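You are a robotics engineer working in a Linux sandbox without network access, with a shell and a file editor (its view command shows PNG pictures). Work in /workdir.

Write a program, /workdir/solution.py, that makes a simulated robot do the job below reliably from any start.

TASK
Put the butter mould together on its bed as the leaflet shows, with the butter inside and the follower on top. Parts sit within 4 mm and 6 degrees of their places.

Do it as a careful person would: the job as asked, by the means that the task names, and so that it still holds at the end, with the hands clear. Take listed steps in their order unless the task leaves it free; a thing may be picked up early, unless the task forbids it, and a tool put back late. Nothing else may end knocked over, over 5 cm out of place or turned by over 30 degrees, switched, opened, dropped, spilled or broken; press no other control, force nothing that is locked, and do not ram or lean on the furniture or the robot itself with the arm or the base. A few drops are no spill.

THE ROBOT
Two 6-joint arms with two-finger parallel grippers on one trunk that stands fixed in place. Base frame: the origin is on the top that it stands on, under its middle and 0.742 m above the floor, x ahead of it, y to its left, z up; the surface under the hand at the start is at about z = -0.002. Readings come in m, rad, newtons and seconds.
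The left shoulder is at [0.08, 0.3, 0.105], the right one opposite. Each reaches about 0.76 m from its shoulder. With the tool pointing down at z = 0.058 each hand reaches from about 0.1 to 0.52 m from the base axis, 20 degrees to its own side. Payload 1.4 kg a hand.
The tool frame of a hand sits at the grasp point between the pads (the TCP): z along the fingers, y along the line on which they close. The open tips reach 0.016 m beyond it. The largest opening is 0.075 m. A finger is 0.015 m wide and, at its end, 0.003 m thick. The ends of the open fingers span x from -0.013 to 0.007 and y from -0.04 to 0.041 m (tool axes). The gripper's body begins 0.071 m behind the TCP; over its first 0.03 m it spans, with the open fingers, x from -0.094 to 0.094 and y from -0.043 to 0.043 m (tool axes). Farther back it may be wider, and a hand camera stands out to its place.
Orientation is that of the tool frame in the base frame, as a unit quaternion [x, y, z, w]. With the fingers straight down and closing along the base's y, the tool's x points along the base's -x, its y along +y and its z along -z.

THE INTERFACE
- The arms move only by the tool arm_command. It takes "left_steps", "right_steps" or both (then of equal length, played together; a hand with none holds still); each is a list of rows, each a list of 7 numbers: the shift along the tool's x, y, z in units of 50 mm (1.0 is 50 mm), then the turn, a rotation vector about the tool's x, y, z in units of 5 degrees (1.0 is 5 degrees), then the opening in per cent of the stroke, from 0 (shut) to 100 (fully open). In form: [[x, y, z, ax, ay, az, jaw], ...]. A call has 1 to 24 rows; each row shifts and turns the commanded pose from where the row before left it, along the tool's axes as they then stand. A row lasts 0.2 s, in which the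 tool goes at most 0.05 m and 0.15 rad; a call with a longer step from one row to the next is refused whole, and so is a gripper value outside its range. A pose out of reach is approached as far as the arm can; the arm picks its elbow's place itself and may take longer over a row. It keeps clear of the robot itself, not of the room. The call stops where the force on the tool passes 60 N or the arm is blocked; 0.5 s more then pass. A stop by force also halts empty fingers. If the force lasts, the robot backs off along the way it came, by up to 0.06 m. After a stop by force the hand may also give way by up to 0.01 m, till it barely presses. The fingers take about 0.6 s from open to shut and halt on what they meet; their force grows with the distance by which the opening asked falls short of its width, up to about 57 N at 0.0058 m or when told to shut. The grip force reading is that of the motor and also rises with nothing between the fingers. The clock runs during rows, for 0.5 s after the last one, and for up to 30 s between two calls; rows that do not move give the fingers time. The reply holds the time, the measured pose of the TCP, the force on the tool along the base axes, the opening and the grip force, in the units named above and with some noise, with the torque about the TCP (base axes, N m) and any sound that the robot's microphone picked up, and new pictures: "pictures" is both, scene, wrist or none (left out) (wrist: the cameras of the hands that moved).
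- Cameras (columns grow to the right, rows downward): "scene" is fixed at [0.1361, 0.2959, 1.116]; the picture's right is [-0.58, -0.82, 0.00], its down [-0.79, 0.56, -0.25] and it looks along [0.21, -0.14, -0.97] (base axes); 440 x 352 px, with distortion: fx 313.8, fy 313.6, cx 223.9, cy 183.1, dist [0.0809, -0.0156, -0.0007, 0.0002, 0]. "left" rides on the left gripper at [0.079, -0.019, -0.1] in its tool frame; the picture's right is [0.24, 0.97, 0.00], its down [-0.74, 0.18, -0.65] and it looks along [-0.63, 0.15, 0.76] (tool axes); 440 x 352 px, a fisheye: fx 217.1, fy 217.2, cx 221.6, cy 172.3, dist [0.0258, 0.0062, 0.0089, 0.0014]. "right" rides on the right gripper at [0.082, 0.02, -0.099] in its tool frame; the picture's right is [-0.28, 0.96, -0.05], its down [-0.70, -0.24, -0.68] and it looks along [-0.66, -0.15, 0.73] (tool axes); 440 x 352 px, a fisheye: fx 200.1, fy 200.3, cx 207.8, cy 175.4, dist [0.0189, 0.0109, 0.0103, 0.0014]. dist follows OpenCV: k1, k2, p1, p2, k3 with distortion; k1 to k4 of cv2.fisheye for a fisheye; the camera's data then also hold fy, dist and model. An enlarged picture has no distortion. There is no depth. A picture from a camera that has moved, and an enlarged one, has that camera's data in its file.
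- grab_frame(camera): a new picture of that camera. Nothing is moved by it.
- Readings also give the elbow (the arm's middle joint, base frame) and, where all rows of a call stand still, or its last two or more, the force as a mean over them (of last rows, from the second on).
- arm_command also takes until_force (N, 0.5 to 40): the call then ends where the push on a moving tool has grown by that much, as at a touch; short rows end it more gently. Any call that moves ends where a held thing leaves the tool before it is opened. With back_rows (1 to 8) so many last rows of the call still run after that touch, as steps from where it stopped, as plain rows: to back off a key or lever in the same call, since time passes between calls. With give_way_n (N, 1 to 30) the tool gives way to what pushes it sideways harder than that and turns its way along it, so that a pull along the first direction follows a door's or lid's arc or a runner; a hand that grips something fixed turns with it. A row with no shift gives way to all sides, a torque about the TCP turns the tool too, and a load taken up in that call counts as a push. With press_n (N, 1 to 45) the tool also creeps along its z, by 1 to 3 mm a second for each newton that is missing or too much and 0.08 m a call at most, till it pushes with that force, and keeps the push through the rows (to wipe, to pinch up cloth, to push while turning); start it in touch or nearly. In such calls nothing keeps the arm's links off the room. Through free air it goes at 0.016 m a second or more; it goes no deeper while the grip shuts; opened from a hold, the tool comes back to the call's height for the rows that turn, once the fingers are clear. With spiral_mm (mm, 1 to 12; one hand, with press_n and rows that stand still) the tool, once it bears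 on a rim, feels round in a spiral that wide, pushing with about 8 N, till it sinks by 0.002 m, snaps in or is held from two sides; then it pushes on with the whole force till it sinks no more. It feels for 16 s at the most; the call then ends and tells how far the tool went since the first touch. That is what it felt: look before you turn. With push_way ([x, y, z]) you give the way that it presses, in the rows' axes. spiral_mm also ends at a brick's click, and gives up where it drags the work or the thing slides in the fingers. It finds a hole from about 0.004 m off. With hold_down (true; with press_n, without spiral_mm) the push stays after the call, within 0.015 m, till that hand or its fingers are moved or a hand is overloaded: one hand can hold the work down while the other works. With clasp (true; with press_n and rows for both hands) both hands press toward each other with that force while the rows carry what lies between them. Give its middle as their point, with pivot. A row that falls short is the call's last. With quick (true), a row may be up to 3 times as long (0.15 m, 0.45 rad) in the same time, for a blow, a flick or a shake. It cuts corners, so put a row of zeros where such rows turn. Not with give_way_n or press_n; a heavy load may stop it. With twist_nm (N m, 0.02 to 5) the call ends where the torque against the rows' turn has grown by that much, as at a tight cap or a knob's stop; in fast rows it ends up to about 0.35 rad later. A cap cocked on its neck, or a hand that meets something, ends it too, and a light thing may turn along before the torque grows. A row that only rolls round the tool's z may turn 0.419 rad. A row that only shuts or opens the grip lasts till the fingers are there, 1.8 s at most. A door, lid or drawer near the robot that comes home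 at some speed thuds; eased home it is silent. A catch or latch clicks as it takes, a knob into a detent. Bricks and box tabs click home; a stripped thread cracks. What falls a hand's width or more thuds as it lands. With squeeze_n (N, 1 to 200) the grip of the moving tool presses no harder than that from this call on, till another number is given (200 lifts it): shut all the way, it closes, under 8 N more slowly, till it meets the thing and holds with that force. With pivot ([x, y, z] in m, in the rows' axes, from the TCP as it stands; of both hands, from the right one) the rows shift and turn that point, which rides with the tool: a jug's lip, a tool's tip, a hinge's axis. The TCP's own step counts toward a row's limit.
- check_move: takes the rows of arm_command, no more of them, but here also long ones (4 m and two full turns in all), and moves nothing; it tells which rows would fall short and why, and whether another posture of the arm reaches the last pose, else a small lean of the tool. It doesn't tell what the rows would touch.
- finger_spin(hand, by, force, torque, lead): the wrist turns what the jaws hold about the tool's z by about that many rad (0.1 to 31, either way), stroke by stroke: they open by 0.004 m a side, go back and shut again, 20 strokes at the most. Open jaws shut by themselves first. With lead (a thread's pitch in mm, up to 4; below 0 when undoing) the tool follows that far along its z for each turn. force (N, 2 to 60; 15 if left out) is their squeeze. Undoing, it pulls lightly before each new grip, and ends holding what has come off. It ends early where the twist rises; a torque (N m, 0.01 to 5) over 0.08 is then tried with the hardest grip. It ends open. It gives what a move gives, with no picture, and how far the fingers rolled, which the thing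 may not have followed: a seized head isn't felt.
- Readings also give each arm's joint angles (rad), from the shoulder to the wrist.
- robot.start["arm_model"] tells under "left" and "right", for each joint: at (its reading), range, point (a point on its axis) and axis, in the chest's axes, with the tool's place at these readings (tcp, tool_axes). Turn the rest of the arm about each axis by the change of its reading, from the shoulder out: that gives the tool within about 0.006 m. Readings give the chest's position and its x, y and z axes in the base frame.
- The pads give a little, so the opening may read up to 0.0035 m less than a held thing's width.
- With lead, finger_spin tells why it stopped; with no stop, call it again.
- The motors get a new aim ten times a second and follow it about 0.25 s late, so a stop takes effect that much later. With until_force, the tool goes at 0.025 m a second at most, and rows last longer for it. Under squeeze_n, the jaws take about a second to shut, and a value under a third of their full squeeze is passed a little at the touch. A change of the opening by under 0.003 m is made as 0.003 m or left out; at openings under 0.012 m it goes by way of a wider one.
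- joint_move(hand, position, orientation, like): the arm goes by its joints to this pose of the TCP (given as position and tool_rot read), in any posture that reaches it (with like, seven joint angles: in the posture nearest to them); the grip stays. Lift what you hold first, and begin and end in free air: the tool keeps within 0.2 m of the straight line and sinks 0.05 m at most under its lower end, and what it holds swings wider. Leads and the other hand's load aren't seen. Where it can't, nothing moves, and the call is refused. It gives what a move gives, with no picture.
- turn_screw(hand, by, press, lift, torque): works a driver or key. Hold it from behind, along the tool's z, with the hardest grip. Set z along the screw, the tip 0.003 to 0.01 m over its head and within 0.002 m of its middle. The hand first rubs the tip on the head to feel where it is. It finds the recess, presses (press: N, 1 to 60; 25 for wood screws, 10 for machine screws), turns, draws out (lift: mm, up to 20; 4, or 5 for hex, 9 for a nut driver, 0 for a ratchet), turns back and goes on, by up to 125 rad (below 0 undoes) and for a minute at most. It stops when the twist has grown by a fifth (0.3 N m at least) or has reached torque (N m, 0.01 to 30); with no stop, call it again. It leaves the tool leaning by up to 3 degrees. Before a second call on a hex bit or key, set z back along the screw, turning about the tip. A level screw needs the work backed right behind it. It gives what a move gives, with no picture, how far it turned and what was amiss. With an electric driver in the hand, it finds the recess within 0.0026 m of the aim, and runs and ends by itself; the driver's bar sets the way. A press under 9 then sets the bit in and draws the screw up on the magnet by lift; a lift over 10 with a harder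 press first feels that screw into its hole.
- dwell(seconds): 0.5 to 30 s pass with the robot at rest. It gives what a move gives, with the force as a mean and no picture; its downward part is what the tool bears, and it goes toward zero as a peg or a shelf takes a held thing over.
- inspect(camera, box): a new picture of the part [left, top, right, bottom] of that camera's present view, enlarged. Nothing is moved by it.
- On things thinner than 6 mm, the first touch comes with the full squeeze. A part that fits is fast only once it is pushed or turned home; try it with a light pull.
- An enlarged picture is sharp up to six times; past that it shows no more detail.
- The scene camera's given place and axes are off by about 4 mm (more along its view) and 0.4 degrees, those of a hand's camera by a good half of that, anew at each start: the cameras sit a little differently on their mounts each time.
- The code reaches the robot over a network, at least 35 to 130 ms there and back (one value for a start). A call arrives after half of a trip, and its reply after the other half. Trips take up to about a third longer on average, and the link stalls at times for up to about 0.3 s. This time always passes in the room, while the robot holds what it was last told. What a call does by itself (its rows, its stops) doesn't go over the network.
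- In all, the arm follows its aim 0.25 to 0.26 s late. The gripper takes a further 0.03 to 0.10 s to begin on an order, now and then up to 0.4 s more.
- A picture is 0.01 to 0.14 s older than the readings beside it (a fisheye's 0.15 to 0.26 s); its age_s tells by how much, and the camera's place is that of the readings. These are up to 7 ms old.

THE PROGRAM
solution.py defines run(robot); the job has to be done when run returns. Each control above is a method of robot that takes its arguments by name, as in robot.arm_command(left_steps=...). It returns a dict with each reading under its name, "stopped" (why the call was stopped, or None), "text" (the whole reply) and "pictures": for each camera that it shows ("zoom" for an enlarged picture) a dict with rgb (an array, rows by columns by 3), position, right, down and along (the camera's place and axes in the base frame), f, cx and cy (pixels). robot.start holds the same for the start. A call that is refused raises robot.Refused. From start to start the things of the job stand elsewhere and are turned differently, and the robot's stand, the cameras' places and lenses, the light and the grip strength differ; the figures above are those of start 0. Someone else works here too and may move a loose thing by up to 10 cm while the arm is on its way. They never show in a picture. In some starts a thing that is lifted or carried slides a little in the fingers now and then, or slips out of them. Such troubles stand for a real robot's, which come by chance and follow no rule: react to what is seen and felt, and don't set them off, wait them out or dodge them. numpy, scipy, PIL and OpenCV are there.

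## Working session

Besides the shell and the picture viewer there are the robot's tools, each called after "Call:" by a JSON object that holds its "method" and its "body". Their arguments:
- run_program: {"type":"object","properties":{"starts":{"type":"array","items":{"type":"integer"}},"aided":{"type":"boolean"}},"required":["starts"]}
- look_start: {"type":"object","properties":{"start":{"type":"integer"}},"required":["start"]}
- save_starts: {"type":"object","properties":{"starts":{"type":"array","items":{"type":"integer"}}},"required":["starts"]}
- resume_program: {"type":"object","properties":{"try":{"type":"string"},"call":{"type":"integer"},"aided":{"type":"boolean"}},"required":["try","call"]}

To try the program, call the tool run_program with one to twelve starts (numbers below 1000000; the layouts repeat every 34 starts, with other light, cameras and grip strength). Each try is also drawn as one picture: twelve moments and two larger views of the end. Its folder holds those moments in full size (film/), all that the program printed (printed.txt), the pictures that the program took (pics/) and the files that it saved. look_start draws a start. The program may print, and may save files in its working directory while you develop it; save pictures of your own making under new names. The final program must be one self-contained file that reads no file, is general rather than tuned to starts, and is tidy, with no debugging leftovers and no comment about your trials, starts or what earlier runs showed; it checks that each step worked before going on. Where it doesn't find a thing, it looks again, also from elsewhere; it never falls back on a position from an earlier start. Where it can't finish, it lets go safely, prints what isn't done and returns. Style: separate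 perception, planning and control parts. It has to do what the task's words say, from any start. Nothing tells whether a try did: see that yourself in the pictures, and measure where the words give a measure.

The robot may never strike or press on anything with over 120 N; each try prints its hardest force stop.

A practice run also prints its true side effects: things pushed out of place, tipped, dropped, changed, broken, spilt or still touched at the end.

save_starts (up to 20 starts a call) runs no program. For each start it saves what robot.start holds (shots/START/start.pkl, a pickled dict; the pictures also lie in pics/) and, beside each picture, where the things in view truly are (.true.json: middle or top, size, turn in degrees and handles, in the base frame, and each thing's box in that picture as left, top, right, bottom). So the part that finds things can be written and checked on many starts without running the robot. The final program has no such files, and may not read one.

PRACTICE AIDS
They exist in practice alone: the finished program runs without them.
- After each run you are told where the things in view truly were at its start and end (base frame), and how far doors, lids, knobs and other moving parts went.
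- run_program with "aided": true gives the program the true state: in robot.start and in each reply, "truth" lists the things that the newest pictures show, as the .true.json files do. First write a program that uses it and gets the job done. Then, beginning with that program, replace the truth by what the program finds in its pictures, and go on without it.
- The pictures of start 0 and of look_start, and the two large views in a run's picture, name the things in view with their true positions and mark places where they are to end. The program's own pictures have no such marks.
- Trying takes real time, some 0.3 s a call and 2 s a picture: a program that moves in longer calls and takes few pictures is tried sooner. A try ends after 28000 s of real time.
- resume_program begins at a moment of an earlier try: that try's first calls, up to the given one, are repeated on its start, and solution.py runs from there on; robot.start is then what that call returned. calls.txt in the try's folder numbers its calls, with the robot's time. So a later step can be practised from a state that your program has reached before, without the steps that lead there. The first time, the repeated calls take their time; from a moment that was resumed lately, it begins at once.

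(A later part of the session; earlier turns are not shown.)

```bash
cd /workdir && cat src/c_kit.py src/a_head.py
```

```text
class Kit:
    """The mould's parts at one scale, and where they belong on the bed and in the holder.

    The bed's frame has its origin in the middle of the mould's floor, x along the grooves and
    y toward the pin holes. A part's origin is in the middle of its underside; a bar's lies under
    its head, with x toward the tip, and a pin's in its head, with z away from the tip.
    """

    MASSES = dict(side=0.14, end=0.03, bar=0.03, pin=0.05, butter=0.22, follower=0.08, block=0.08)

    def __init__(self, scale):
        self.scale, self.mm = scale, scale * MM
        spacings = dict(bed=2, holder=3, side=1.5, end=1.5, bar=1, pin=0.7, butter=2, follower=1.5, block=2)
        self.shapes = {kind: getattr(self, kind)(Shape(scale, spacing)) for kind, spacing in spacings.items()}

    def at(self, x=0.0, y=0.0, z=0.0, degrees=0.0):
        return shift(x * self.mm, y * self.mm, z * self.mm) @ turn(z=degrees * DEG)

    def body(self, kind, local=None, parent=None):
        return Body(kind, self.shapes[kind], local, parent)

    @staticmethod
    def bed(shape):
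        plate = [about(0, 269.6), (-75, 80), (-22, 0)]
        shape.box(plate, WALNUT, [[about(0, 211.6), about(y, 17.2), (-8, 1)] for y in (-37, 37)])
        bolts = list(itertools.product((-122, 122), (-60, 65)))
        for x, y in bolts:
            shape.solid([(x + 5.6 * np.sin(a), y + 5.6 * np.cos(a), z)
                         for a in np.arange(6) * np.pi / 3 for z in (0, 4)], WHITE)
        for x in (-82, 82):
            shape.hole(x, 55, 0, 5.25)
        return shape.finish(plate, *[[about(x, 12), about(y, 12), (0, 4)] for x, y in bolts])

    @staticmethod
    def holder(shape):
        plate = [about(0, 236), about(0, 156), (0, 18)]
        shape.box(plate, TEAK)
        return shape.finish(plate)

    @staticmethod
    def side(shape):
        board = [about(0, 210), about(0, 16), (0, 66)]
        mortises = [[about(x, 19.8), (-9, 9), (29.6, 44)] for x in (-82, 82)]
        dados = [[about(x, 13.4), (2, 9), (-1, 67)] for x in (-58, 58)]
        shape.box(board, MAPLE, mortises + dados)
        return shape.finish(board)

    @staticmethod
    def end(shape):
        board = [about(0, 68.4), about(0, 12), (0, 58)]
        shape.rounded_box(board, 1.3, MAPLE)
        return shape.finish(board)

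    @staticmethod
    def bar(shape):
        head, shaft = [about(0, 24), about(0, 26), (0, 24)], [(12, 121), about(0, 17.9), (0, 12)]
        shape.rounded_box(head, 2.0, TEAK)
        shape.solid(list(itertools.product(*shaft)) + list(itertools.product([127], about(0, 12.4), (2.4, 9.6))), TEAK)
        shape.hole(113, 0, 12, 4.1)
        return shape.finish(head, [(12, 127), about(0, 18), (0, 12)])

    @staticmethod
    def pin(shape):
        shape.turned([(-8, 9), (6, 9), (8, 7)], BRASS, rings=[0, 1, 2])
        shape.turned([(-52, 2), (-46, 3.5), (-8, 3.5)], BRASS, rings=[0])
        return shape.finish([about(0, 17), about(0, 17), (-8, 8)], [about(0, 7), about(0, 7), (-52, -8)])

    @staticmethod
    def butter(shape):
        pat = [about(0, 98), about(0, 53), (0, 46)]
        shape.rounded_box(pat, 5.0, BUTTER)
        return shape.finish(pat)

    @staticmethod
    def follower(shape):
        plate = [about(0, 100.8), about(0, 55.8), (0, 18)]
        shape.rounded_box(plate, 2.0, BEECH)
        shape.turned([(18, 10.5), (41, 10.5)], BEECH)
        shape.turned([(41, 13), (43, 15), (51, 15), (53, 13)], BEECH, rings=[1, 2])
        return shape.finish(plate, [about(0, 28), about(0, 28), (18, 53)])

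    @staticmethod
    def block(shape):
        block = [about(0, 90), about(0, 44), about(0, 32)]
        shape.box(block, TEAK)
        return shape.finish(block)

    def in_holder(self):
        return [("side", self.at(0, 6, 5)), ("side", self.at(0, 56, 5)),
                ("end", self.at(-55, -56, 5)), ("end", self.at(55, -56, 5))]

    def seats(self):
        """Where the parts belong on the bed, in the leaflet's order."""
        return dict(side=[self.at(0, -37, -8), self.at(0, 37, -8, 180)],
                    end=[self.at(x, 0, 0, 90) for x in (-58, 58)],
                    bar=[self.at(x, -57.5, 21.6, 90) for x in (-82, 82)],
                    pin=[self.at(x, 55.3, 41.6) for x in (-82, 82)],
                    butter=[self.at()], follower=[self.at(z=46)])

    def flips(self, kind):
        """The four half turns, none included, that leave a part's bounding box as it is."""
        middle = shift(*self.shapes[kind].centre)
        return middle @ np.array([turn(*np.pi * axis) for axis in np.eye(4, 3)[::-1]]) @ inverse(middle)

    def symmetries(self, kind):
        if kind == "pin":
            return np.array([turn(z=k * np.pi / 12) for k in range(24)])
        return self.flips(kind)[:dict(side=1, bar=1, block=1, follower=2).get(kind, 4)]

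    def lying(self, kind, x=0.0, y=0.0):
        """A thing turned by so many degrees about its x axis and then the y axis, resting on a level top."""
        turned, shape = turn(y=y * DEG) @ turn(x=x * DEG), self.shapes[kind]
        return shift(*-apply(turned, shape.centre)[:2], -apply(turned, shape.corners)[:, 2].min()) @ turned

    def rests(self, kind, fallen=False):
        """The ways in which a thing is laid out, the usual one first, and those in which it may land."""
        laid = dict(pin=[(0, -82.5), (180, 0), (0, -110), (0, -62)], block=[(0, 0), (90, 0), (0, 90)]).get(kind, [(0, 0)])
        landed = dict(side=[(90, 0), (-90, 0)], end=[(90, 0), (0, 90)], bar=[(90, 2), (-90, 2), (180, 6)],
                      butter=[(90, 0), (0, 90)], follower=[(90, 0), (111, 0), (180, 0)]).get(kind, [])
        return [self.lying(kind, *degrees) for degrees in laid + landed * fallen]

    def stands(self, kind):
        """Ways to set a part down on end, from which it can be gripped across its other faces."""
        return [self.lying(kind, 0, degrees) for degrees in dict(bar=[-90], pin=[], follower=[], block=[]).get(kind, [90, -90])]


def leaflet(scale, foot):
    """A card that leans back, toward the y of its foot's pose, with the room for its prop behind it."""
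    shape = Shape(scale, 6)
    shape.box([about(0, 420), (0, 2), (0, 306)], WHITE)
    return Body("leaflet", shape.finish([about(0, 424), (0, 110), (0, 308)]), foot @ turn(x=-30 * DEG))


def robot_shape(*boxes):
    shape = Shape()
    for spans in boxes:
        shape.box(spans, ROBOT, edges=False)
    return shape.finish(*boxes)


class Figure:
    """The bulk of one arm: solids that hide things from a camera, and balls that keep it off them."""

    FINGER = np.array([(16, -3, 7, 3), (-15, -29, 10, 7.5), (-37, -49, 12, 17), (-48, -66, 13, 22),
                       (-54, -90, 13, 24), (-71, -92, 13, 24)], float)     # z, least x, most x, thickness
    FINGER_EDGES = np.array([[(-1.4, -0.05, 15.8), (-5, -0.3, 13), (-16.1, -0.35, 0), (-33.9, 0.8, -20), (-48.9, 1.8, -37)],
                             [(6.2, 0.3, 15.9), (8.5, 2.0, 12), (7.7, 4.55, 0), (8.3, 7.1, -15), (8.1, 13.8, -30)]])
    PALM = robot_shape([(-100, 12), (-45, 45), (-92, -62)], [(-75, -13), (-31, 31), (-200, -92)])
    LINKS = [robot_shape([(-33, 33), (-38, 38), (-35, 295)]),
             robot_shape([(-92, -28), (-32, 32), (0, 280)], [(-92, 38), (-48, 48), (-38, 75)]),
             robot_shape([(-92, 36), (-38, 38), (-112, 35)])]
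    CAMERA = robot_shape([(-16, 16), (-16, 16), (-20, 14)])

    def __init__(self, hand, mount):
        self.kin, self.mount = Kinematics(hand), mount
        self.fingers = {sign: self.finger(sign) for sign in (-1, 1)}
        self.gloves = {sign: self.glove(sign) for sign in (-1, 1)}
        self.stalk = Shape()
        ends = np.array([(-20, 0, -120), mount[:3, 3] / MM - (0, 0, 5)])
        self.stalk.solid([end + (0, y, z) for end in ends for y in (-7, 7) for z in (-7, 7)], ROBOT, False)
        self.stalk.finish()

    @classmethod
    def finger(cls, sign):
        """The part of a finger by whose outline its own camera finds its place."""
        shape, edges = Shape(1.0, 1.0), cls.FINGER_EDGES * (1, sign, 1)
        shape.line(*edges[:, 0])
        for i in range(edges.shape[1] - 1):
            inner, outer = edges[:, i:i + 2]
            shape.solid([*inner, *outer, *(outer * (1, 0.1, 1))], ROBOT, False)
            shape.line(*inner)
            shape.line(*outer)
        return shape.finish()

    @classmethod
    def glove(cls, sign):
        shape = Shape()
        for upper, lower in zip(cls.FINGER, cls.FINGER[1:]):
            shape.solid([(x, sign * y, z + 0.5) for z, x0, x1, thick in (upper, lower)
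                         for x in (x0 - 1, x1) for y in (-0.4, thick + 0.5)], ROBOT, False)
        return shape.finish()

    def link_poses(self, q):
        q = np.asarray(q, float)
        points = self.kin.chain(q)[0]
        out = np.zeros(q.shape[:-1] + (3, 4, 4))
        out[..., :3, :3] = axis_turns(2, q[..., :1]) @ axis_turns(1, np.cumsum(q[..., 1:4], -1))
        out[..., :3, 3], out[..., 3, 3] = points[..., [0, 1, 3], :], 1
        return out

    def hand_balls(self, opening):
        """Centres (tool frame) and radii of balls that cover the hand, with some room to spare."""
        balls = []
        for z in (14.5, 10, 4, -4, -14, -26, -38, -50, -62):
            x0, x1, thick = (np.interp(-z, -self.FINGER[:, 0], self.FINGER[:, i]) for i in (1, 2, 3))
            r = thick / 2
            for x in np.linspace(x0 + r, x1 - r, int((x1 - x0) / max(thick, 9)) + 1):
                balls += [(x, sign * (opening / MM / 2 + r), z, r + (15 - z) * 0.07) for sign in (-1, 1)]
        balls += [(x, y, -80, 22) for x in (-84, -44, -4) for y in (-29, 0, 29)]
        balls += [(-50, 0, -112, 45), (-44, 0, -140, 40), (-44, 0, -170, 45)]
        camera = self.mount[:3, 3] / MM
        balls += [(*camera, 25), (*(0.65 * camera + (-7, 0, -45)), 14), (*(0.35 * camera + (-13, 0, -80)), 14)]
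        return np.array(balls) * MM

    def arm_balls(self, q):
        """Centres (world) and radii of balls that cover upper arm, forearm and wrist."""
        local = np.array([(0, 0, 70, 45), (0, 0, 135, 42), (0, 0, 200, 42), (1, 0, 0, 58), (1, -55, 40, 55),
                          (1, -60, 110, 42), (1, -60, 175, 42), (2, 0, -74, 50), (2, -55, -55, 48), (2, -60, 0, 50)])
        poses = self.link_poses(q)[..., local[:, 0], :3, :]
        centres = poses[..., 3] + (poses[..., 0] * local[:, 1:2] + poses[..., 2] * local[:, 2:3]) * MM
        return centres, local[:, 3] * MM


def robot_stand():
    """The arms' feet and the mast between them."""
    foot = robot_shape([(-40, 40), (-102, 102), (-10, 20)], [(-42, 52), (-45, 45), (0, 140)])
    mast = robot_shape(*[[(-x, x), (-y, y), (-10, 70)] for x, y in ((50, 18), (38, 38), (18, 50))], [(-40, 28), (-28, 28), (0, 130)])
    pole = robot_shape([(-22, 22), (-22, 22), (0, 750)])
    return [Body("robot", foot, shift(*Kinematics(hand).foot)) for hand in HANDS] + [
        Body("robot", mast), Body("robot", pole, shift(z=0.08) @ turn(y=-16 * DEG))]
"""Assembles the butter mould: sides, ends, tie bars, pins, butter, follower.

The file has five parts: geometry and models, perception, planning, control, and the job itself.
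Poses are 4x4 matrices, lengths are metres and angles radians unless a name says otherwise.
"""
import contextlib
import functools
import itertools

import cv2
import numpy as np
from scipy import ndimage, optimize
from scipy.spatial import ConvexHull
from scipy.spatial.distance import cdist
from scipy.spatial.transform import Rotation

cv2.setNumThreads(1)

MM = 0.001
DEG = np.pi / 180
UP = np.array([0.0, 0.0, 1.0])
HANDS = ("left", "right")


class Trouble(Exception):
    """A step did not work."""


# ======================================================================================
# Geometry
# ======================================================================================

def unit(v):
    v = np.asarray(v, float)
    return v / np.maximum(np.linalg.norm(v, axis=-1, keepdims=True), 1e-12)


def norm(v):
    return np.linalg.norm(v, axis=-1)


def wrap(angle):
    return (angle + np.pi) % (2 * np.pi) - np.pi


def pose(rotation=None, position=(0, 0, 0)):
    out = np.eye(4)
    if rotation is not None:
        out[:3, :3] = rotation
    out[:3, 3] = position
    return out


def shift(x=0.0, y=0.0, z=0.0):
    return pose(None, (x, y, z))


def turn(x=0.0, y=0.0, z=0.0):
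    return pose(cv2.Rodrigues(np.array([x, y, z], float))[0])


def inverse(t):
    out = np.zeros_like(t)
    back = np.swapaxes(t[..., :3, :3], -1, -2)
    out[..., :3, :3] = back
    out[..., :3, 3] = -np.einsum("...ij,...j->...i", back, t[..., :3, 3])
    out[..., 3, 3] = 1
    return out


def apply(t, points):
    return np.asarray(points, float) @ t[:3, :3].T + t[:3, 3]


def rotvec(rotation):
    return Rotation.from_matrix(rotation[..., :3, :3]).as_rotvec()


def nudged(t, twist):
    """The pose shifted by twist[:3] and turned by twist[3:] in its own axes."""
    return t @ shift(*twist[:3]) @ turn(*twist[3:])


def twist_between(a, b):
    """The twist for which nudged(a, twist) is b."""
    step = inverse(a) @ b
    return np.concatenate([step[..., :3, 3], rotvec(step)], axis=-1)


def blend(a, b, share):
    return nudged(a, twist_between(a, b) * share)


def carry(t):
    """The matrix that turns a twist of the pose t into the same motion of the frame it is given in."""
    out = np.zeros((6, 6))
    out[:3, :3] = out[3:, 3:] = t[:3, :3]
    out[:3, 3:] = np.cross(t[:3, 3], t[:3, :3].T).T
    return out


def heading(t):
    return np.arctan2(t[1, 0], t[0, 0])


def lean(t):
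    """The angle between the pose's z axis and the vertical."""
    return np.arccos(np.clip(t[2, 2], -1, 1))


def axis_turns(axis, angles):
    """Rotation matrices about the x (0), y (1) or z (2) axis."""
    i, j = (axis + 1) % 3, (axis + 2) % 3
    out = np.zeros(np.shape(angles) + (3, 3))
    out[..., axis, axis] = 1
    out[..., i, i] = out[..., j, j] = np.cos(angles)
    out[..., j, i] = np.sin(angles)
    out[..., i, j] = -np.sin(angles)
    return out


class Kinematics:
    """One arm. Its joints are swing, shoulder, elbow, wrist pitch, wrist yaw and roll."""

    SHOULDER_OUT, SHOULDER_HEIGHT = 0.02, 0.105
    UPPER, FORE, FORE_BEND, WRIST = 0.264, 0.25224, 0.24017, 0.074
    TOOL = np.array([0.0441, 0.0, 0.16625])
    LOW = np.array([-2.58, -1.535, 0.30, -1.535, -1.535, -2.059])
    HIGH = np.array([2.58, 2.059, 3.05, 1.535, 1.535, 2.059])

    def __init__(self, hand):
        self.side = 1 if hand == "left" else -1
        self.foot = np.array([0.06, 0.3 * self.side, 0.0])

    def chain(self, q):
        """Shoulder, elbow, wrist pitch and wrist yaw points, and the tool pose."""
        q = np.asarray(q, float)
        out = np.stack([np.cos(q[..., 0]), np.sin(q[..., 0]), 0 * q[..., 0]], -1)
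        points = [self.foot + self.SHOULDER_OUT * out + self.SHOULDER_HEIGHT * UP]
        pitch = q[..., 1] + q[..., 2] + q[..., 3]
        links = ((self.UPPER, q[..., 1]), (self.FORE, q[..., 1] + q[..., 2] - self.FORE_BEND), (self.WRIST, pitch))
        for length, angle in links:
            points.append(points[-1] + length * (np.sin(angle)[..., None] * out + np.cos(angle)[..., None] * UP))
        tool = np.zeros(q.shape[:-1] + (4, 4))
        tool[..., :3, :3] = (axis_turns(2, q[..., 0]) @ axis_turns(1, pitch)
                             @ axis_turns(0, q[..., 4]) @ axis_turns(2, q[..., 5]))
        tool[..., :3, 3] = points[-1] + tool[..., :3, :3] @ self.TOOL
        tool[..., 3, 3] = 1
        return np.stack(points, -2), tool

    def forward(self, q):
        return self.chain(q)[1]

    def jacobian(self, q):
        """The tool's twist for a turn of each joint, as columns."""
        return twist_between(self.forward(q), self.forward(q + 1e-5 * np.eye(6))).T / 1e-5

    def solve(self, tool):
        """Joint angles for tool poses; margin() tells whether the arm can take them."""
        wrist = tool[..., :3, 3] - tool[..., :3, :3] @ self.TOOL - self.foot
        swing = np.arctan2(wrist[..., 1], wrist[..., 0])
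        r = axis_turns(2, -swing) @ tool[..., :3, :3]
        pitch = np.arctan2(r[..., 0, 2], r[..., 2, 2]) % (2 * np.pi)
        yaw = -np.arcsin(np.clip(r[..., 1, 2], -1, 1))
        roll = np.arctan2(r[..., 1, 0], r[..., 1, 1])
        out = norm(wrist[..., :2]) - self.SHOULDER_OUT - self.WRIST * np.sin(pitch)
        up = wrist[..., 2] - self.SHOULDER_HEIGHT - self.WRIST * np.cos(pitch)
        cosine = (out ** 2 + up ** 2 - self.UPPER ** 2 - self.FORE ** 2) / (2 * self.UPPER * self.FORE)
        bend = np.arccos(np.clip(cosine, -1, 1)) - np.maximum(cosine - 1, 0)
        shoulder = np.arctan2(out, up) - np.arctan2(self.FORE * np.sin(bend), self.UPPER + self.FORE * np.cos(bend))
        elbow = bend + self.FORE_BEND
        return np.stack([swing, shoulder, elbow, pitch - shoulder - elbow, yaw, roll], -1)

    def margin(self, q):
        """The angle left to the nearest joint limit; negative where out of reach."""
        return np.minimum(q - self.LOW, self.HIGH - q).min(-1)
```

```bash
cd /workdir && cat src/f_scene.py
```

```text
class Stance(Frame):
    """The true tool pose of an arm at one reading, with the camera and the solids that ride on it."""

    def __init__(self, limb, read, opening):
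        super().__init__()
        self.limb, self.read, self.opening, self.load = limb, read, opening, limb.load
        self.expect()
        figure = limb.figure
        self.camera = Frame(figure.mount, self)
        links = inverse(self.local) @ figure.link_poses(figure.kin.solve(self.local))
        self.solids = [Body("robot", shape, shift(y=sign * opening / 2), self) for sign, shape in figure.gloves.items()]
        self.solids += [Body("robot", shape, where, self) for shape, where in zip([figure.PALM, *figure.LINKS], [None, *links])]
        self.bracket = [Body("robot", figure.CAMERA, None, self.camera), Body("robot", figure.stalk, None, self)]

    def expect(self):
        error, self.doubt = self.limb.calibration.error(self.read, self.load)
        self.local = nudged(self.read, error)


class Limb:
    """What is known of one arm."""

    def __init__(self, hand, start):
        self.hand, self.held, self.load, self.width, self.stance = hand, None, 0.0, 0.0, None
        self.figure = Figure(hand, inverse(self.reading(start)) @ Picture.placed(start["pictures"][hand]))
        self.kin, self.calibration = self.figure.kin, Calibration(self.figure.kin)
        self.update(start)

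    def reading(self, reply):
        return pose(Rotation.from_quat(reply[self.hand + "_tool_rot"]).as_matrix(), reply[self.hand + "_position"])

    def update(self, reply):
        read, opening, old = self.reading(reply), reply[self.hand + "_grip_width"], self.stance
        if not old or abs(opening - old.opening) > MM or norm(twist_between(old.read, read) * (1, 1, 1, 0.07, 0.07, 0.07)) > 0.4 * MM:
            self.stance = Stance(self, read, opening)
        if self.held:
            self.held.parent = self.stance

    @property
    def tool(self):
        return self.stance.local

    @property
    def posture(self):
        return self.kin.solve(self.tool)

    @property
    def cargo(self):
        """Points of the held part in the tool's frame."""
        return apply(self.held.local, dots(self.held.shape)) if self.held else None

    def take(self, part):
        part.attach(self.stance)
        self.held, self.load, self.width = part, Kit.MASSES[part.kind] * (part.shape.mm / MM) ** 3, self.stance.opening

    def still_holds(self):
        return self.stance.opening > max(0.35 * self.width, 2.5 * MM)

    def let_go(self):
        if self.held:
            self.held.attach(None)
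        self.held, self.load = None, 0.0

    def reading_for(self, tool):
        """What the motors will read when the tool is truly at this pose."""
        read = tool
        for _ in range(3):
            read = tool @ inverse(nudged(np.eye(4), self.calibration.error(read, self.load)[0]))
        return read


class Cameras:
    """Takes pictures and gives each its place."""

    def __init__(self, robot, limbs):
        self.robot, self.limbs, self.stand = robot, limbs, robot_stand()
        self.fixed = Frame(Picture.placed(robot.start["pictures"]["scene"]))
        self.fixed.doubt = spread((3, 3, 6), 0.35)
        self.lenses = {name: Picture(data, None) for name, data in robot.start["pictures"].items()}

    def frame(self, name):
        return self.fixed if name == "scene" else self.limbs[name].stance.camera

    def solids(self, name):
        return self.stand + [solid for limb in self.limbs.values()
                             for solid in limb.stance.solids + limb.stance.bracket * (limb.hand != name)]

    def lens(self, name):
        """A picture that serves to tell where things would show."""
        self.lenses[name].frame = self.frame(name)
        return self.lenses[name]

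    def whole(self, name):
        return Picture(self.robot.grab_frame(camera=name)["pictures"][name], self.frame(name), self.solids(name))

    def part(self, name, low, high):
        size = self.lenses[name].size
        box = [int(v) for v in (*np.clip(low, 0, size - 30), *np.clip(high, 30, size))]
        try:
            return Picture(self.robot.inspect(camera=name, box=box)["pictures"]["zoom"], self.frame(name), self.solids(name))
        except self.robot.Refused:
            debug("REFUSED", name, box)
            return self.whole(name)

    def close_up(self, name, points):
        pixels = self.lens(name).project(points)
        middle, half = (pixels.min(0) + pixels.max(0)) / 2, np.clip(np.ptp(pixels, axis=0) / 2 + 8, 32, 110)
        return self.part(name, middle - half, middle + half)

    def close_ups(self, points):
        """A close-up from each camera that has some of the points in sight."""
        pictures = []
        for name in self.lenses:
            lens = self.lens(name)
            shown = lens.shows(lens.project(points))
            if (shown & (cast(self.solids(name), lens.eye, points - lens.eye)[0] < 1)).mean() > 0.15:
                pictures.append(self.close_up(name, points[shown]))
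        return pictures

    def mosaic(self, name, points, zoom=3):
        """The whole view, enlarged, and pieced together from sharp parts where it shows the points."""
        data = self.robot.grab_frame(camera=name)["pictures"][name]
        lens, rgb = self.lens(name), cv2.resize(data["rgb"], None, fx=zoom, fy=zoom, interpolation=cv2.INTER_CUBIC)
        pixels = lens.project(points)
        pixels = np.vstack([pixels[lens.shows(pixels)], lens.middle])
        low, high = np.maximum(pixels.min(0) - 8, 0), np.minimum(pixels.max(0) + 8, lens.size)
        counts = np.ceil((high - low) * zoom / lens.size).astype(int)
        for cell in np.ndindex(*counts):
            a, b = (np.rint(low + (high - low) * (np.array(cell) + k) / counts).astype(int) for k in (0, 1))
            if ((pixels >= a) & (pixels < b)).all(1).sum() < 4:
                continue
            tile = self.part(name, a - 3, b + 3)
            grid = np.stack(np.meshgrid(np.arange(a[0], b[0]), np.arange(a[1], b[1])), -1)
            source = cv2.resize(tile.project(lens.eye + lens.rays(grid)), None, fx=zoom, fy=zoom)
            blurred, sharp = rgb[a[1] * zoom:b[1] * zoom, a[0] * zoom:b[0] * zoom], sample(tile.rgb, source)
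            good = tile.shows(source) & np.kron(lens.shows(grid), np.ones((zoom, zoom), bool))
            if good.any():
                blurred[good] = np.clip(sharp[good] * (blurred[good].mean(0) / (sharp[good].mean(0) + 0.01)), 0, 255)
        larger = {key: data[key] * zoom for key in ("f", "fy", "cx", "cy") if key in data}
        return Picture(dict(data, rgb=rgb, **larger), self.frame(name), self.solids(name))

    def measure_mount(self, name):
        """Finds a hand camera's true place from where it sees its own fingers."""
        stance, figure = self.limbs[name].stance, self.limbs[name].figure
        fingers = [Body("finger", shape, shift(y=sign * stance.opening / 2), stance) for sign, shape in figure.fingers.items()]
        picture = self.close_up(name, np.concatenate([apply(finger.world, finger.shape.corners) for finger in fingers]))
        picture.robot = []
        fit = Fit([picture], fingers, [], {stance.camera: spread((1.5, 1.5, 3), 0.12)}).search().refine()
        if fit.support()[0] < 0.35:
            fit.undo()
        figure.mount = stance.camera.local


def level_doubt(body, shifts, turns):
    """The covariance of a body's pose from deviations of its middle along and about the world's axes."""
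    into = carry(inverse(body.world) @ shift(*body.centre))
    return into @ spread(shifts, turns) @ into.T


def area(centre, radius, level):
    """A grid of points on and above a round patch of the table."""
    steps = np.linspace(-radius, radius, 27)
    return np.array([(centre[0] + x, centre[1] + y, level + z)
                     for x in steps for y in steps for z in (0, 0.06) if np.hypot(x, y) <= radius])


class Scene:
    """Where everything is. The world frame is the base frame, pinned to the bolted-down bed."""

    WORK_MIDDLE, WORK_RADIUS = np.array([0.33, 0.0]), 0.62
    CELL = 0.01
    LOOSE = ("butter", "follower", "block", "bar", "bar", "pin", "pin")

    def __init__(self, cameras):
        self.cameras, self.level = cameras, -0.004
        self.kit, self.bed, self.holder, self.bodies = Kit(1.0), None, None, []
        self.cells = np.stack(np.meshgrid(np.arange(-10, 90), np.arange(-70, 70)), -1) * self.CELL
        self.bare = np.zeros(self.cells.shape[:2], np.float32)
        self.interest = np.zeros(self.bare.shape)       # how likely it is that something missing lies there
        self.region = np.zeros(self.bare.shape)         # the same before any look
        self.lost, self.random = [], np.random.default_rng(0)

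    def of_kind(self, kind):
        return [body for body in self.bodies if body.kind == kind]

    def top_view(self, picture, centre=WORK_MIDDLE, radius=WORK_RADIUS):
        return TopView(picture, self.level, np.maximum(centre[:2] - radius, (-0.12, -1)), centre[:2] + radius)

    def is_bare(self, points):
        """Tells for each point whether a camera has seen the bare table under it."""
        return sample(self.bare, (points[..., :2] - self.cells[0, 0]) / self.CELL) > 0.6

    def sight_bed(self, picture):
        """The pose, as seen in one picture, of a bed of standard size."""
        bed, best = self.kit.body("bed"), (0.3, None, None)
        for _, guess in self.top_view(picture).guesses([bed], [], 4):
            for degrees in (0, 180):
                bed.local = guess @ self.kit.at(degrees=degrees)
                sight = np.append(apply(inverse(bed.local), picture.eye), (0, 0, 0)) * 0.045
                fit = Fit([picture], [bed], [], {bed: spread(6, (2, 2, 4)) + np.outer(sight, sight)})
                support, count = fit.search(1000).search().refine().support()
                if count > 150 and support > best[0]:
                    best = support, bed.local, fit.covariance(bed)
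        return best

    def find_bed(self, pictures):
        """Finds the bed's place and the kit's size, and by the bed the cameras' true places."""
        sights = [(picture, *self.sight_bed(picture)) for picture in pictures]
        sights = sorted([sight for sight in sights if sight[2] is not None], key=lambda sight: -sight[1])
        if not sights:
            return False
        first = sights[0][2]
        sights = [sight for sight in sights if norm(twist_between(first, sight[2]) * (5, 5, 0, 5, 5, 5)) < 1]

        def placed(values):
            return shift(*values[:2], values[2] + 22 * MM * values[4]) @ turn(z=values[3])

        def scaled(picture, seen, scale):
            return pose(seen[:3, :3], picture.eye + scale * (seen[:3, 3] - picture.eye))

        def misfit(values):
            out = [(values[2] - self.level) / 0.005, (values[4] - 1) / 0.05]
            for picture, _, seen, doubt in sights:
                mover = picture.frame.lineage()[-1]
                into = carry(inverse(seen) @ mover.world)
                root = np.linalg.cholesky(into @ mover.doubt @ into.T + 4 * doubt)
                out += list(np.linalg.solve(root, twist_between(placed(values), scaled(picture, seen, values[4]))))
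            return out

        values = optimize.least_squares(misfit, [*first[:2, 3], self.level, heading(first), 1.0], loss="soft_l1", f_scale=2).x
        self.level, self.kit = values[2], Kit(values[4])
        self.bed = self.kit.body("bed", placed(values))
        self.bodies.append(self.bed)
        away = (self.cells - values[:2]) @ self.bed.local[:2, :2] - (0, 0.04)
        self.interest, self.region = (np.exp(-((away / size) ** 4).sum(-1)) for size in ((0.48, 0.3), (0.55, 0.36)))
        for picture, _, seen, _ in sights:
            self.register(picture, self.bed.local @ inverse(scaled(picture, seen, values[4])) @ picture.frame.lineage()[-1].local)
        return True

    def register(self, picture, guess=None):
        """Corrects a camera's place by the things whose places are known."""
        mover = picture.frame.lineage()[-1]
        if isinstance(mover, Stance):
            mover.expect()
        fit = Fit([picture], self.marks(), self.bodies, {mover: mover.doubt})
        if guess is None:
            fit.search(1500).search()
        else:
            mover.local = guess
        support, count = fit.resume().refine().support()
        if support < 0.25 or count < 60:
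            fit.undo()
            return False
        self.trust(fit, mover)
        return True

    def marks(self):
        return [body for body in self.bodies if body.kind != "leaflet" and not isinstance(body.parent, Stance)]

    @staticmethod
    def trust(fit, mover):
        mover.doubt = fit.covariance(mover)
        if isinstance(mover, Stance):
            mover.limb.calibration.learn(mover.read, mover.load, mover.local, mover.doubt)

    def find_holder(self, pictures):
        holder = self.kit.body("holder")
        boards = [self.kit.body(kind, where, holder) for kind, where in self.kit.in_holder()]
        guesses = [(*guess, [picture]) for picture in pictures
                   for guess in self.top_view(picture, self.bed.centre, 0.55).guesses([holder] + boards, self.bodies, 8)]
        if self.weigh([holder] + boards, [guess[1:] for guess in guesses if guess[0] > 0.3], pictures):
            self.holder = holder
            for board in boards:
                board.attach(None)
                board.doubt = spread((2, 1.5, 1), (1, 0.5, 1))

    def find_leaflet(self, pictures):
        """Breeds places, headings and sizes of the card till it is white inside and not white around."""
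        across, along = np.array([-40, -14, -5, 5, 14, 40, 110]), np.linspace(-0.9, 0.9, 7)
        spots = [(sign * (210 - d), 153 + 153 * t, d) for sign in (-1, 1) for d in across for t in along]
        spots += [(210 * t, 153 + sign * (153 - d), d) for sign in (-1, 1) for d in across for t in along]
        x, up, inside = np.array(spots).T
        points = np.column_stack([x, np.where(up > 0, 0.5, 1) * up, 0.866 * np.maximum(up, 0)]) * MM
        maps = []
        for picture in pictures:
            small = picture.reduced(3)
            coarse = np.stack(np.meshgrid(*(np.arange(1.5, n, 4) for n in small.size)), -1)
            free = cast(small.robot + self.bodies, small.eye, small.rays(coarse.reshape(-1, 2)))[2] < 0
            free = cv2.resize(np.float32(free).reshape(coarse.shape[:2]), tuple(small.size)) * small.valid
            white = (tint(small.rgb) - picture.table) @ (1, -0.8, 0)
            white = np.tanh(4 * white / np.clip(np.percentile(white, 98), 0.25, 0.7) - 2)
            maps.append((small, np.float32(white * free)))

        def scores(trials):
            turned = np.einsum("nij,pj->npi", axis_turns(2, trials[:, 2]), points) * trials[:, 3, None, None]
            placed = turned + np.column_stack([trials[:, :2], np.full(len(trials), self.level)])[:, None]
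            whites = sum(sample(white, small.project(placed)) for small, white in maps)
            return whites @ np.where(inside > 0, 1, -0.7) / len(points) - 3 * (trials[:, 3] - 1) ** 2

        random = np.random.default_rng(0)
        middle = np.array([*self.bed.centre[:2], heading(self.bed.local), 1.0])
        trials = middle + random.uniform(-1, 1, (4000, 4)) * (0.75, 0.75, 0.7, 0.07)
        for width in np.geomspace(1.2, 0.05, 20):
            trials = trials[np.argsort(-scores(trials))[:30]]
            steps = random.normal(size=(450, 4)) * (0.04, 0.04, 0.15, 0.04) * width
            trials = np.vstack([trials, np.repeat(trials, 15, 0) + steps])
        x, y, angle, scale = trials[0]
        debug("found", "leaflet", scores(trials[:1]), scale)
        if scores(trials[:1])[0] > 0.15:
            self.bodies.append(leaflet(scale, shift(x, y, self.level) @ turn(z=angle)))

    def evidence(self, picture, group, doubt):
        """Fits a group to one picture and tells how much speaks for it there, or against it if below zero."""
        support, count = Fit([picture], group, self.bodies, {group[0]: doubt}).search().refine().support()
        colour, share = colour_match(picture, group[0], self.bodies + group[1:])
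        debug("ev", support, count, colour, share)
        return (support + colour - 0.8 - 2 * max(0.27 - support, 0)) * min(count / 60, 1) * share

    def weigh(self, group, guesses, pictures):
        """Tries poses of group[0], on which the others ride, and adds them to the scene if one is borne out.

        Each guess comes with the pictures to which it is fitted first.
        """
        body, best, tried = group[0], (0.1, None, None), []
        tilt = dict(holder=1, pin=8).get(body.kind, 4)
        for guess, sources in guesses:
            body.local = guess
            doubt = level_doubt(body, (5, 5, tilt / 2), (tilt, tilt, 7))
            support, count = Fit(sources, group, self.bodies, {body: doubt}).search().refine().support()
            where, worth = body.local, 0
            if support < 0.15 or any(norm(twist_between(old, where) * (20, 20, 20, 1, 1, 1)) < 0.05 for old in tried):
                continue
            tried.append(where)
            for picture in pictures:
                worth += max(self.evidence(picture, group, doubt / len(sources)), -0.3)
                body.local = where
            debug("seek", body.kind, support, count, worth, body.centre / MM)
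            if worth > 0.1 and worth + support > best[0]:
                best = worth + support, where, doubt
        if best[1] is None:
            return False
        debug("found", body.kind, best[0])
        body.local, body.doubt = best[1], best[2] / 2
        self.bodies += group
        return True

    def seek(self, kind, clues):
        """Looks all over for one thing, and most of all round the place where one like it was lost."""
        body, random = self.kit.body(kind), self.random
        before = [old for old in self.lost if old.kind == kind]
        cells = random.choice(self.cells.reshape(-1, 2), 100000, p=(self.region / self.region.sum()).ravel())
        places = np.vstack([old.centre[:2] + random.normal(size=(8000, 2)) * 0.055 for old in before[-1:]] + [cells])
        places += random.uniform(-0.005, 0.005, places.shape)
        relief, rests = Relief(self.marks() + self.cameras.stand[:3], self.level), self.kit.rests(kind, bool(before))
        for clue in clues:
            clue.tune(body.shape, clue.lens.eye[2] - self.level - 0.05)
        found = dragnet(body.shape, rests[:1] * 2 + rests, clues, relief, places[bool(before) | (relief.under(places) < self.level + MM)], random)
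        debug("net", kind, *["%.2f" % score + fmt(apply(where, body.shape.centre) / MM) for score, where in found[:4]])
        guesses = [where for score, where in found if score > max(0.5 * found[0][0], 0.25)]
        if before:
            known = [old.local for old in before] + [self.bed.local @ seat for seat in self.kit.seats().get(kind, [])]
            guesses += [where for where in known if all(norm(apply(where, body.shape.centre) - other.centre) > 0.01 for other in self.bodies)]
        pictures = [clue.picture for clue in clues]
        if self.weigh([body], [(guess, pictures) for guess in guesses], pictures) and before:
            self.lost.remove(min(before, key=lambda old: norm(old.centre - body.centre)))

    def lose(self, body):
        """Forgets where a thing is; it will be sought first round its last place."""
        debug("LOST", body.kind, body.world)
        self.bodies.remove(body)
        self.lost.append(body)
        self.interest += 5 * np.exp(-(norm(self.cells - body.centre[:2]) / 0.14) ** 2)

    def blind_spots(self):
        """Points of the table on which something missing may lie, and weights that tell how likely that is."""
        points = np.pad(self.cells.reshape(-1, 2), ((0, 0), (0, 1)), constant_values=self.level + 0.008)
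        weights = self.interest * (gaps_between(self.bodies + self.cameras.stand, points) > 0).reshape(self.bare.shape)
        weights = (weights ** 2 / (ndimage.uniform_filter(weights, 9) + 1e-9)).ravel()
        chosen, counts = np.unique(np.searchsorted(np.cumsum(weights), np.arange(0.5, 200) / 200 * weights.sum()), return_counts=True)
        return points[chosen], counts.astype(float)

    def note(self, view):
        """Keeps track of where the table has been seen, and how closely."""
        points, picture = np.pad(self.cells, ((0, 0), (0, 0), (0, 1)), constant_values=self.level + 0.008), view.picture
        bare, rays = view.bare(self.cells), points - view.eye
        hidden = cast(self.bodies + picture.robot, view.eye, rays.reshape(-1, 3))[0].reshape(bare.shape) > 1
        closeness = np.minimum(0.3 / norm(rays), 1) ** 2 * picture.shows(picture.project(points))
        self.interest *= 1 - np.maximum(0.7 * bare ** 3, np.where(hidden, 0.25, 0.8) * closeness)
        self.bare = np.maximum(self.bare, bare)

    def missing(self):
        found = [body.kind for body in self.bodies]
        wanted = ("bed", "holder", "leaflet") + ("side", "side", "end", "end") * bool(self.holder) + self.LOOSE
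        return [kind for i, kind in enumerate(wanted) if wanted[:i + 1].count(kind) > found.count(kind)]

    def survey(self, pictures):
        """Looks in the pictures for all that has not been found yet."""
        if not self.bed and not self.find_bed(pictures):
            return
        placed = [picture for picture in pictures if self.register(picture)]
        if not self.holder:
            self.find_holder(placed)
            placed = [picture for picture in pictures if picture in placed or self.register(picture)]
        placed = [picture for picture in pictures if picture in placed or np.trace(picture.frame.lineage()[-1].doubt) < 1e-3]
        views = [self.top_view(picture, self.bed.centre, 0.55) for picture in placed]
        if "leaflet" in self.missing() and placed:
            self.find_leaflet(placed)
        sought = [kind for kind in self.missing() if kind in Kit.MASSES and placed]
        clues = [Clues(picture, self.bodies) for picture in placed if sought]
        for kind in sought:
            self.seek(kind, clues)
        for view in views:
            self.note(view)

    def balance(self, picture):
        """Finds the table's tint in a picture."""
        pixels = np.stack(np.meshgrid(*(np.linspace(0, n, 30) for n in picture.size)), -1).reshape(-1, 2)
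        pixels = pixels[picture.shows(pixels)]
        near = norm(picture.on_level(pixels, self.level) - self.bed.centre) < 0.55
        pixels = pixels[near & (cast(self.bodies + picture.robot, picture.eye, picture.rays(pixels))[2] < 0)]
        picture.table = TopView.commonest(tint(sample(picture.smooth, pixels)))
        return picture

    def locate(self, body, limb, doubt, site=None):
        """Measures a thing, lying or held, against the hand and a site; False if it is not about there."""
        points = body.shape.corners + np.sign(body.shape.corners - body.shape.centre) * 6 * MM
        points = np.concatenate([apply(where, points) for where in (body.world, site) if where is not None])
        pictures = [self.balance(self.cameras.whole(limb.hand))] + self.cameras.close_ups(points)
        debug_save("look", (self, body, limb, doubt, pictures), self.kit)
        found = self.measure(body, limb, doubt, pictures)
        if found and body.kind == "side" and site is None:
            self.face(body, pictures)
        return found

    def measure(self, body, limb, doubt, pictures):
        stance, wide, held = limb.stance, pictures[0], body is limb.held
        stance.expect()
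        marks = sorted([mark for mark in self.marks() if mark is not body],
                       key=lambda mark: norm(mark.centre - body.centre) - mark.shape.radius)
        marks = [mark for mark in marks if wide.shows(wide.project(apply(mark.world, mark.shape.corners))).any()][:7]
        free = {picture.frame.lineage()[-1]: picture.frame.lineage()[-1].doubt + spread(0.3, 0.02) for picture in pictures}
        free.update({mark: mark.doubt for mark in marks if mark is not self.bed})
        free.update({stance: stance.doubt, body: doubt})
        fit = Fit(pictures, [body] + marks, self.bodies, free)
        if marks or not held:
            Fit([wide], marks + [body] * (not held), self.bodies, {stance: 2 * stance.doubt}).search().refine((2.0,))
        Fit(pictures, [body], self.bodies, {body: doubt}).search(800).search()
        fit.resume().refine((3.0, 2.0, 1.0))
        strays = [mark for mark in marks if mark is not self.bed and fit.support(mark)[0] < 0.24 and fit.support(mark)[1] > 50]
        debug("marks", *["%s:%.2f/%d" % (m.kind[:3], *fit.support(m)) for m in marks])
        if strays:
            fit.bodies = [other for other in fit.bodies if other not in strays]
            fit.refine((3.0, 1.0))
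        support, count = fit.support(body)
        colour, share = colour_match(wide, body, [other for other in self.bodies if other is not body])
        debug("look", body.kind, "held" * held, len(pictures), support, count, colour, share, "all", fit.support()[0], "body", md(twist_between(fit.first[fit.frames.index(body)], body.local)), "hand", md(twist_between(fit.first[fit.frames.index(stance)], stance.local)))
        if count < 25 or support + 0.5 * share * min(colour - 0.2, 0) < 0.23:
            fit.undo()
            return False
        self.trust(fit, stance)
        for frame, first in zip(fit.frames, fit.first):
            if frame is body or frame in fit.bodies and fit.support(frame)[1] > 80:
                frame.doubt, frame.misses = fit.covariance(frame) + level_doubt(frame, 0.4, 0.2), 0
            elif frame is not stance:
                frame.local = first
        for mark in strays:
            self.follow(mark, pictures)
        return True

    def follow(self, mark, pictures):
        """Finds a thing again that has shifted a little, or else counts it as missed."""
        fit = Fit(pictures, [mark], self.bodies, {mark: level_doubt(mark, (8, 8, 1), (1, 1, 6))}).search(800).search().refine()
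        support, count = fit.support()
        debug("follow", mark.kind, support, count, md(twist_between(fit.first[0], mark.local)))
        if support > 0.38 and count > 80:
            mark.doubt, mark.misses = level_doubt(mark, 2, 1), 0
        else:
            fit.undo()
            mark.misses += 1

    def face(self, side, pictures):
        """Settles which way round a long side is; only its housings and mortises tell."""
        first, options = side.local, []
        for flip in self.kit.flips("side"):
            side.local = first @ flip
            support, count = Fit(pictures, [side], self.bodies, {side: level_doubt(side, 1, 0.5)}).refine().support()
            if not options or support > 0.35:
                options.append(((support - 0.2) * count * (0.95 if options else 1), side.local if options else first))
        debug("face", [option[0] for option in options])
        side.local = max(options, key=lambda option: option[0])[1]
```

```bash
cd /workdir && cat dev/harness.py dev/main.py build.py dev/ed.py
```

```text
# ---------------- dev harness ----------------
import glob, pickle, time, os, json, io, traceback, zlib
np.set_printoptions(precision=2,suppress=True,linewidth=200)
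_KITS={}
class _P(pickle.Pickler):
    def persistent_id(s,o):
        if isinstance(o,type) and globals().get(o.__name__) is o and o.__name__ not in('Rotation','ConvexHull'): return ('cls',o.__name__)
        if isinstance(o,Rec): return ('robot',)
        if s.kit is not None:
            if o is s.kit: return ('kit',float(o.scale))
            if isinstance(o,Shape):
                for k,v in s.kit.shapes.items():
                    if v is o: return ('shape',float(s.kit.scale),k)
    def reducer_override(s,o):
        if isinstance(o,Picture):
            d={k:v for k,v in o.__dict__.items() if k!='smooth'}
            return (_PicMaker,(),d)
        return NotImplemented
class _PicMaker:
    def __setstate__(s,d):
        s.__dict__.update(d);s.smooth=cv2.GaussianBlur(s.rgb.astype(np.float32),(0,0),0.7);s.__class__=Picture
class _U(pickle.Unpickler):
    def persistent_load(s,p):
        if p[0]=='cls': return globals()[p[1]]
        if p[0]=='robot': return REC
        if p[1] not in _KITS: _KITS[p[1]]=Kit(p[1])
        return _KITS[p[1]] if p[0]=='kit' else _KITS[p[1]].shapes[p[2]]
def save(path,o,kit=None):
    b=io.BytesIO();p=_P(b);p.kit=kit;p.dump(o);open(path,'wb').write(zlib.compress(b.getvalue(),1))
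def restore(path):
    return _U(io.BytesIO(zlib.decompress(open(path,'rb').read()))).load()
class Rec:
    def __init__(s,robot,n=0):
        s.r=robot;s.start=robot.start;s.Refused=robot.Refused;s.n=n;s.t=robot.start.get('time',0);s.t0=time.time();s.log=open('log.txt','w',buffering=1);s.truths=[(0,robot.start.get('truth'))];s.k=0;s.wait=0
    def __getattr__(s,name):
        f=getattr(s.r,name)
        def call(**k):
            t=time.time();r=f(**k);s.n+=1;s.wait+=time.time()-t;s.t=r.get('time',s.t);s.last=r
            if r.get('truth'): s.truths.append((s.n,r['truth']))
            if r.get('stopped'): debug('STOPPED',r['stopped'])
            for key in r:
                if 'sound' in key and r[key]: debug('SOUND',r[key])
            return r
        return call
REC=None;VERB=[];QUIET={'ev','seek','leaf','top'}
def fmt(x):
    if isinstance(x,(float,np.floating)): return '%.2f'%x
    if isinstance(x,np.ndarray) and x.shape==(4,4): return '<%s>'%' '.join('%.1f'%v for v in [*x[:3,3]/MM,*rotvec(x)/DEG])
    if isinstance(x,(np.ndarray,tuple,list)): return '['+' '.join(fmt(v) for v in x)+']'
    return str(x)
def md(t): return np.asarray(t)/np.array([MM]*3+[DEG]*3)
def debug(tag,*a):
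    if REC is None:
        if tag in VERB or 'all' in VERB: print(tag,*map(fmt,a))
    elif tag not in QUIET: print(REC.n,'%.0f'%(time.time()-REC.t0),tag,*map(fmt,a),file=REC.log)
def debug_save(tag,o,kit):
    if REC is not None: save('%s_%04d.pkl'%(tag,REC.n),o,kit)
def report(job):
    S=job.scene;o=[]
    for p in S.bodies:
        seat,out=job.mould.entered(p)
        if seat is not None: a,g=job.mould.offset(p,seat);o.append('%s %.1f/%.1f'%(p.kind[:3],norm(a)/MM,g/DEG))
    debug('END',S.bed.local,S.kit.scale,*o)
def run(robot):
    global REC
    cfg=json.load(open('/workdir/cfg.json'))
    REC=robot=Rec(robot)
    try:
        if cfg.get('resume'):
            job=restore(glob.glob('/workdir/'+cfg['resume'])[0]);REC.n=int(cfg['resume'][-8:-4])
        else:
            job=Job(robot)
            if not cfg.get("nosurvey"): job.hands.survey()
        if cfg.get('hook'): exec(open('/workdir/dev/'+cfg['hook']).read(),dict(globals(),job=job,cfg=cfg))
        for _ in range(cfg.get('steps',job.MOST_STEPS)):
            debug_save('ck',job,job.scene.kit)
            if cfg.get('until')=='survey' and not (job.scene.missing() and job.looks>0): break
            if cfg.get('until','survey')!='survey' and cfg['until'] not in job.mould.undone(): break
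            if not job.attempt(): break
    except Exception as e:
        debug('FAIL',traceback.format_exc());print(REC.n,repr(e))
    json.dump(REC.truths,open('truth.json','w'))
    job.finish();report(job)
    debug('TIME','real %.0f wait %.0f sim %.0f'%(time.time()-REC.t0,REC.wait,REC.t))
import glob,re,ast
text=''.join(open(f).read() for f in sorted(glob.glob('/workdir/src/*.py')))
out=[l for l in text.split('\n') if not re.match(r'\s*(if .*: )?debug(_save)?\(',l)]
text='\n'.join(out).rstrip()+'\n\n\ndef run(robot):\n    Job(robot).run()\n'
ast.parse(text);assert 'debug' not in text and 'REC' not in text
open('/workdir/solution.py','w').write(text);print(len(out),'lines')
def sub(f,a,b,n=1):
    f='/workdir/src/'+f if not f.startswith('/') else f
    s=open(f).read();assert s.count(a)>=1,('missing',f,a[:60]);assert n!=1 or s.count(a)==1,('many',f,a[:60]);open(f,'w').write(s.replace(a,b))
def between(f,a,b,new):
    f='/workdir/src/'+f if not f.startswith('/') else f
    s=open(f).read();assert s.count(a)==1,(s.count(a),a);i=s.index(a);j=s.index(b,i+len(a)) if b else len(s);open(f,'w').write(s[:i]+new+s[j:])
```

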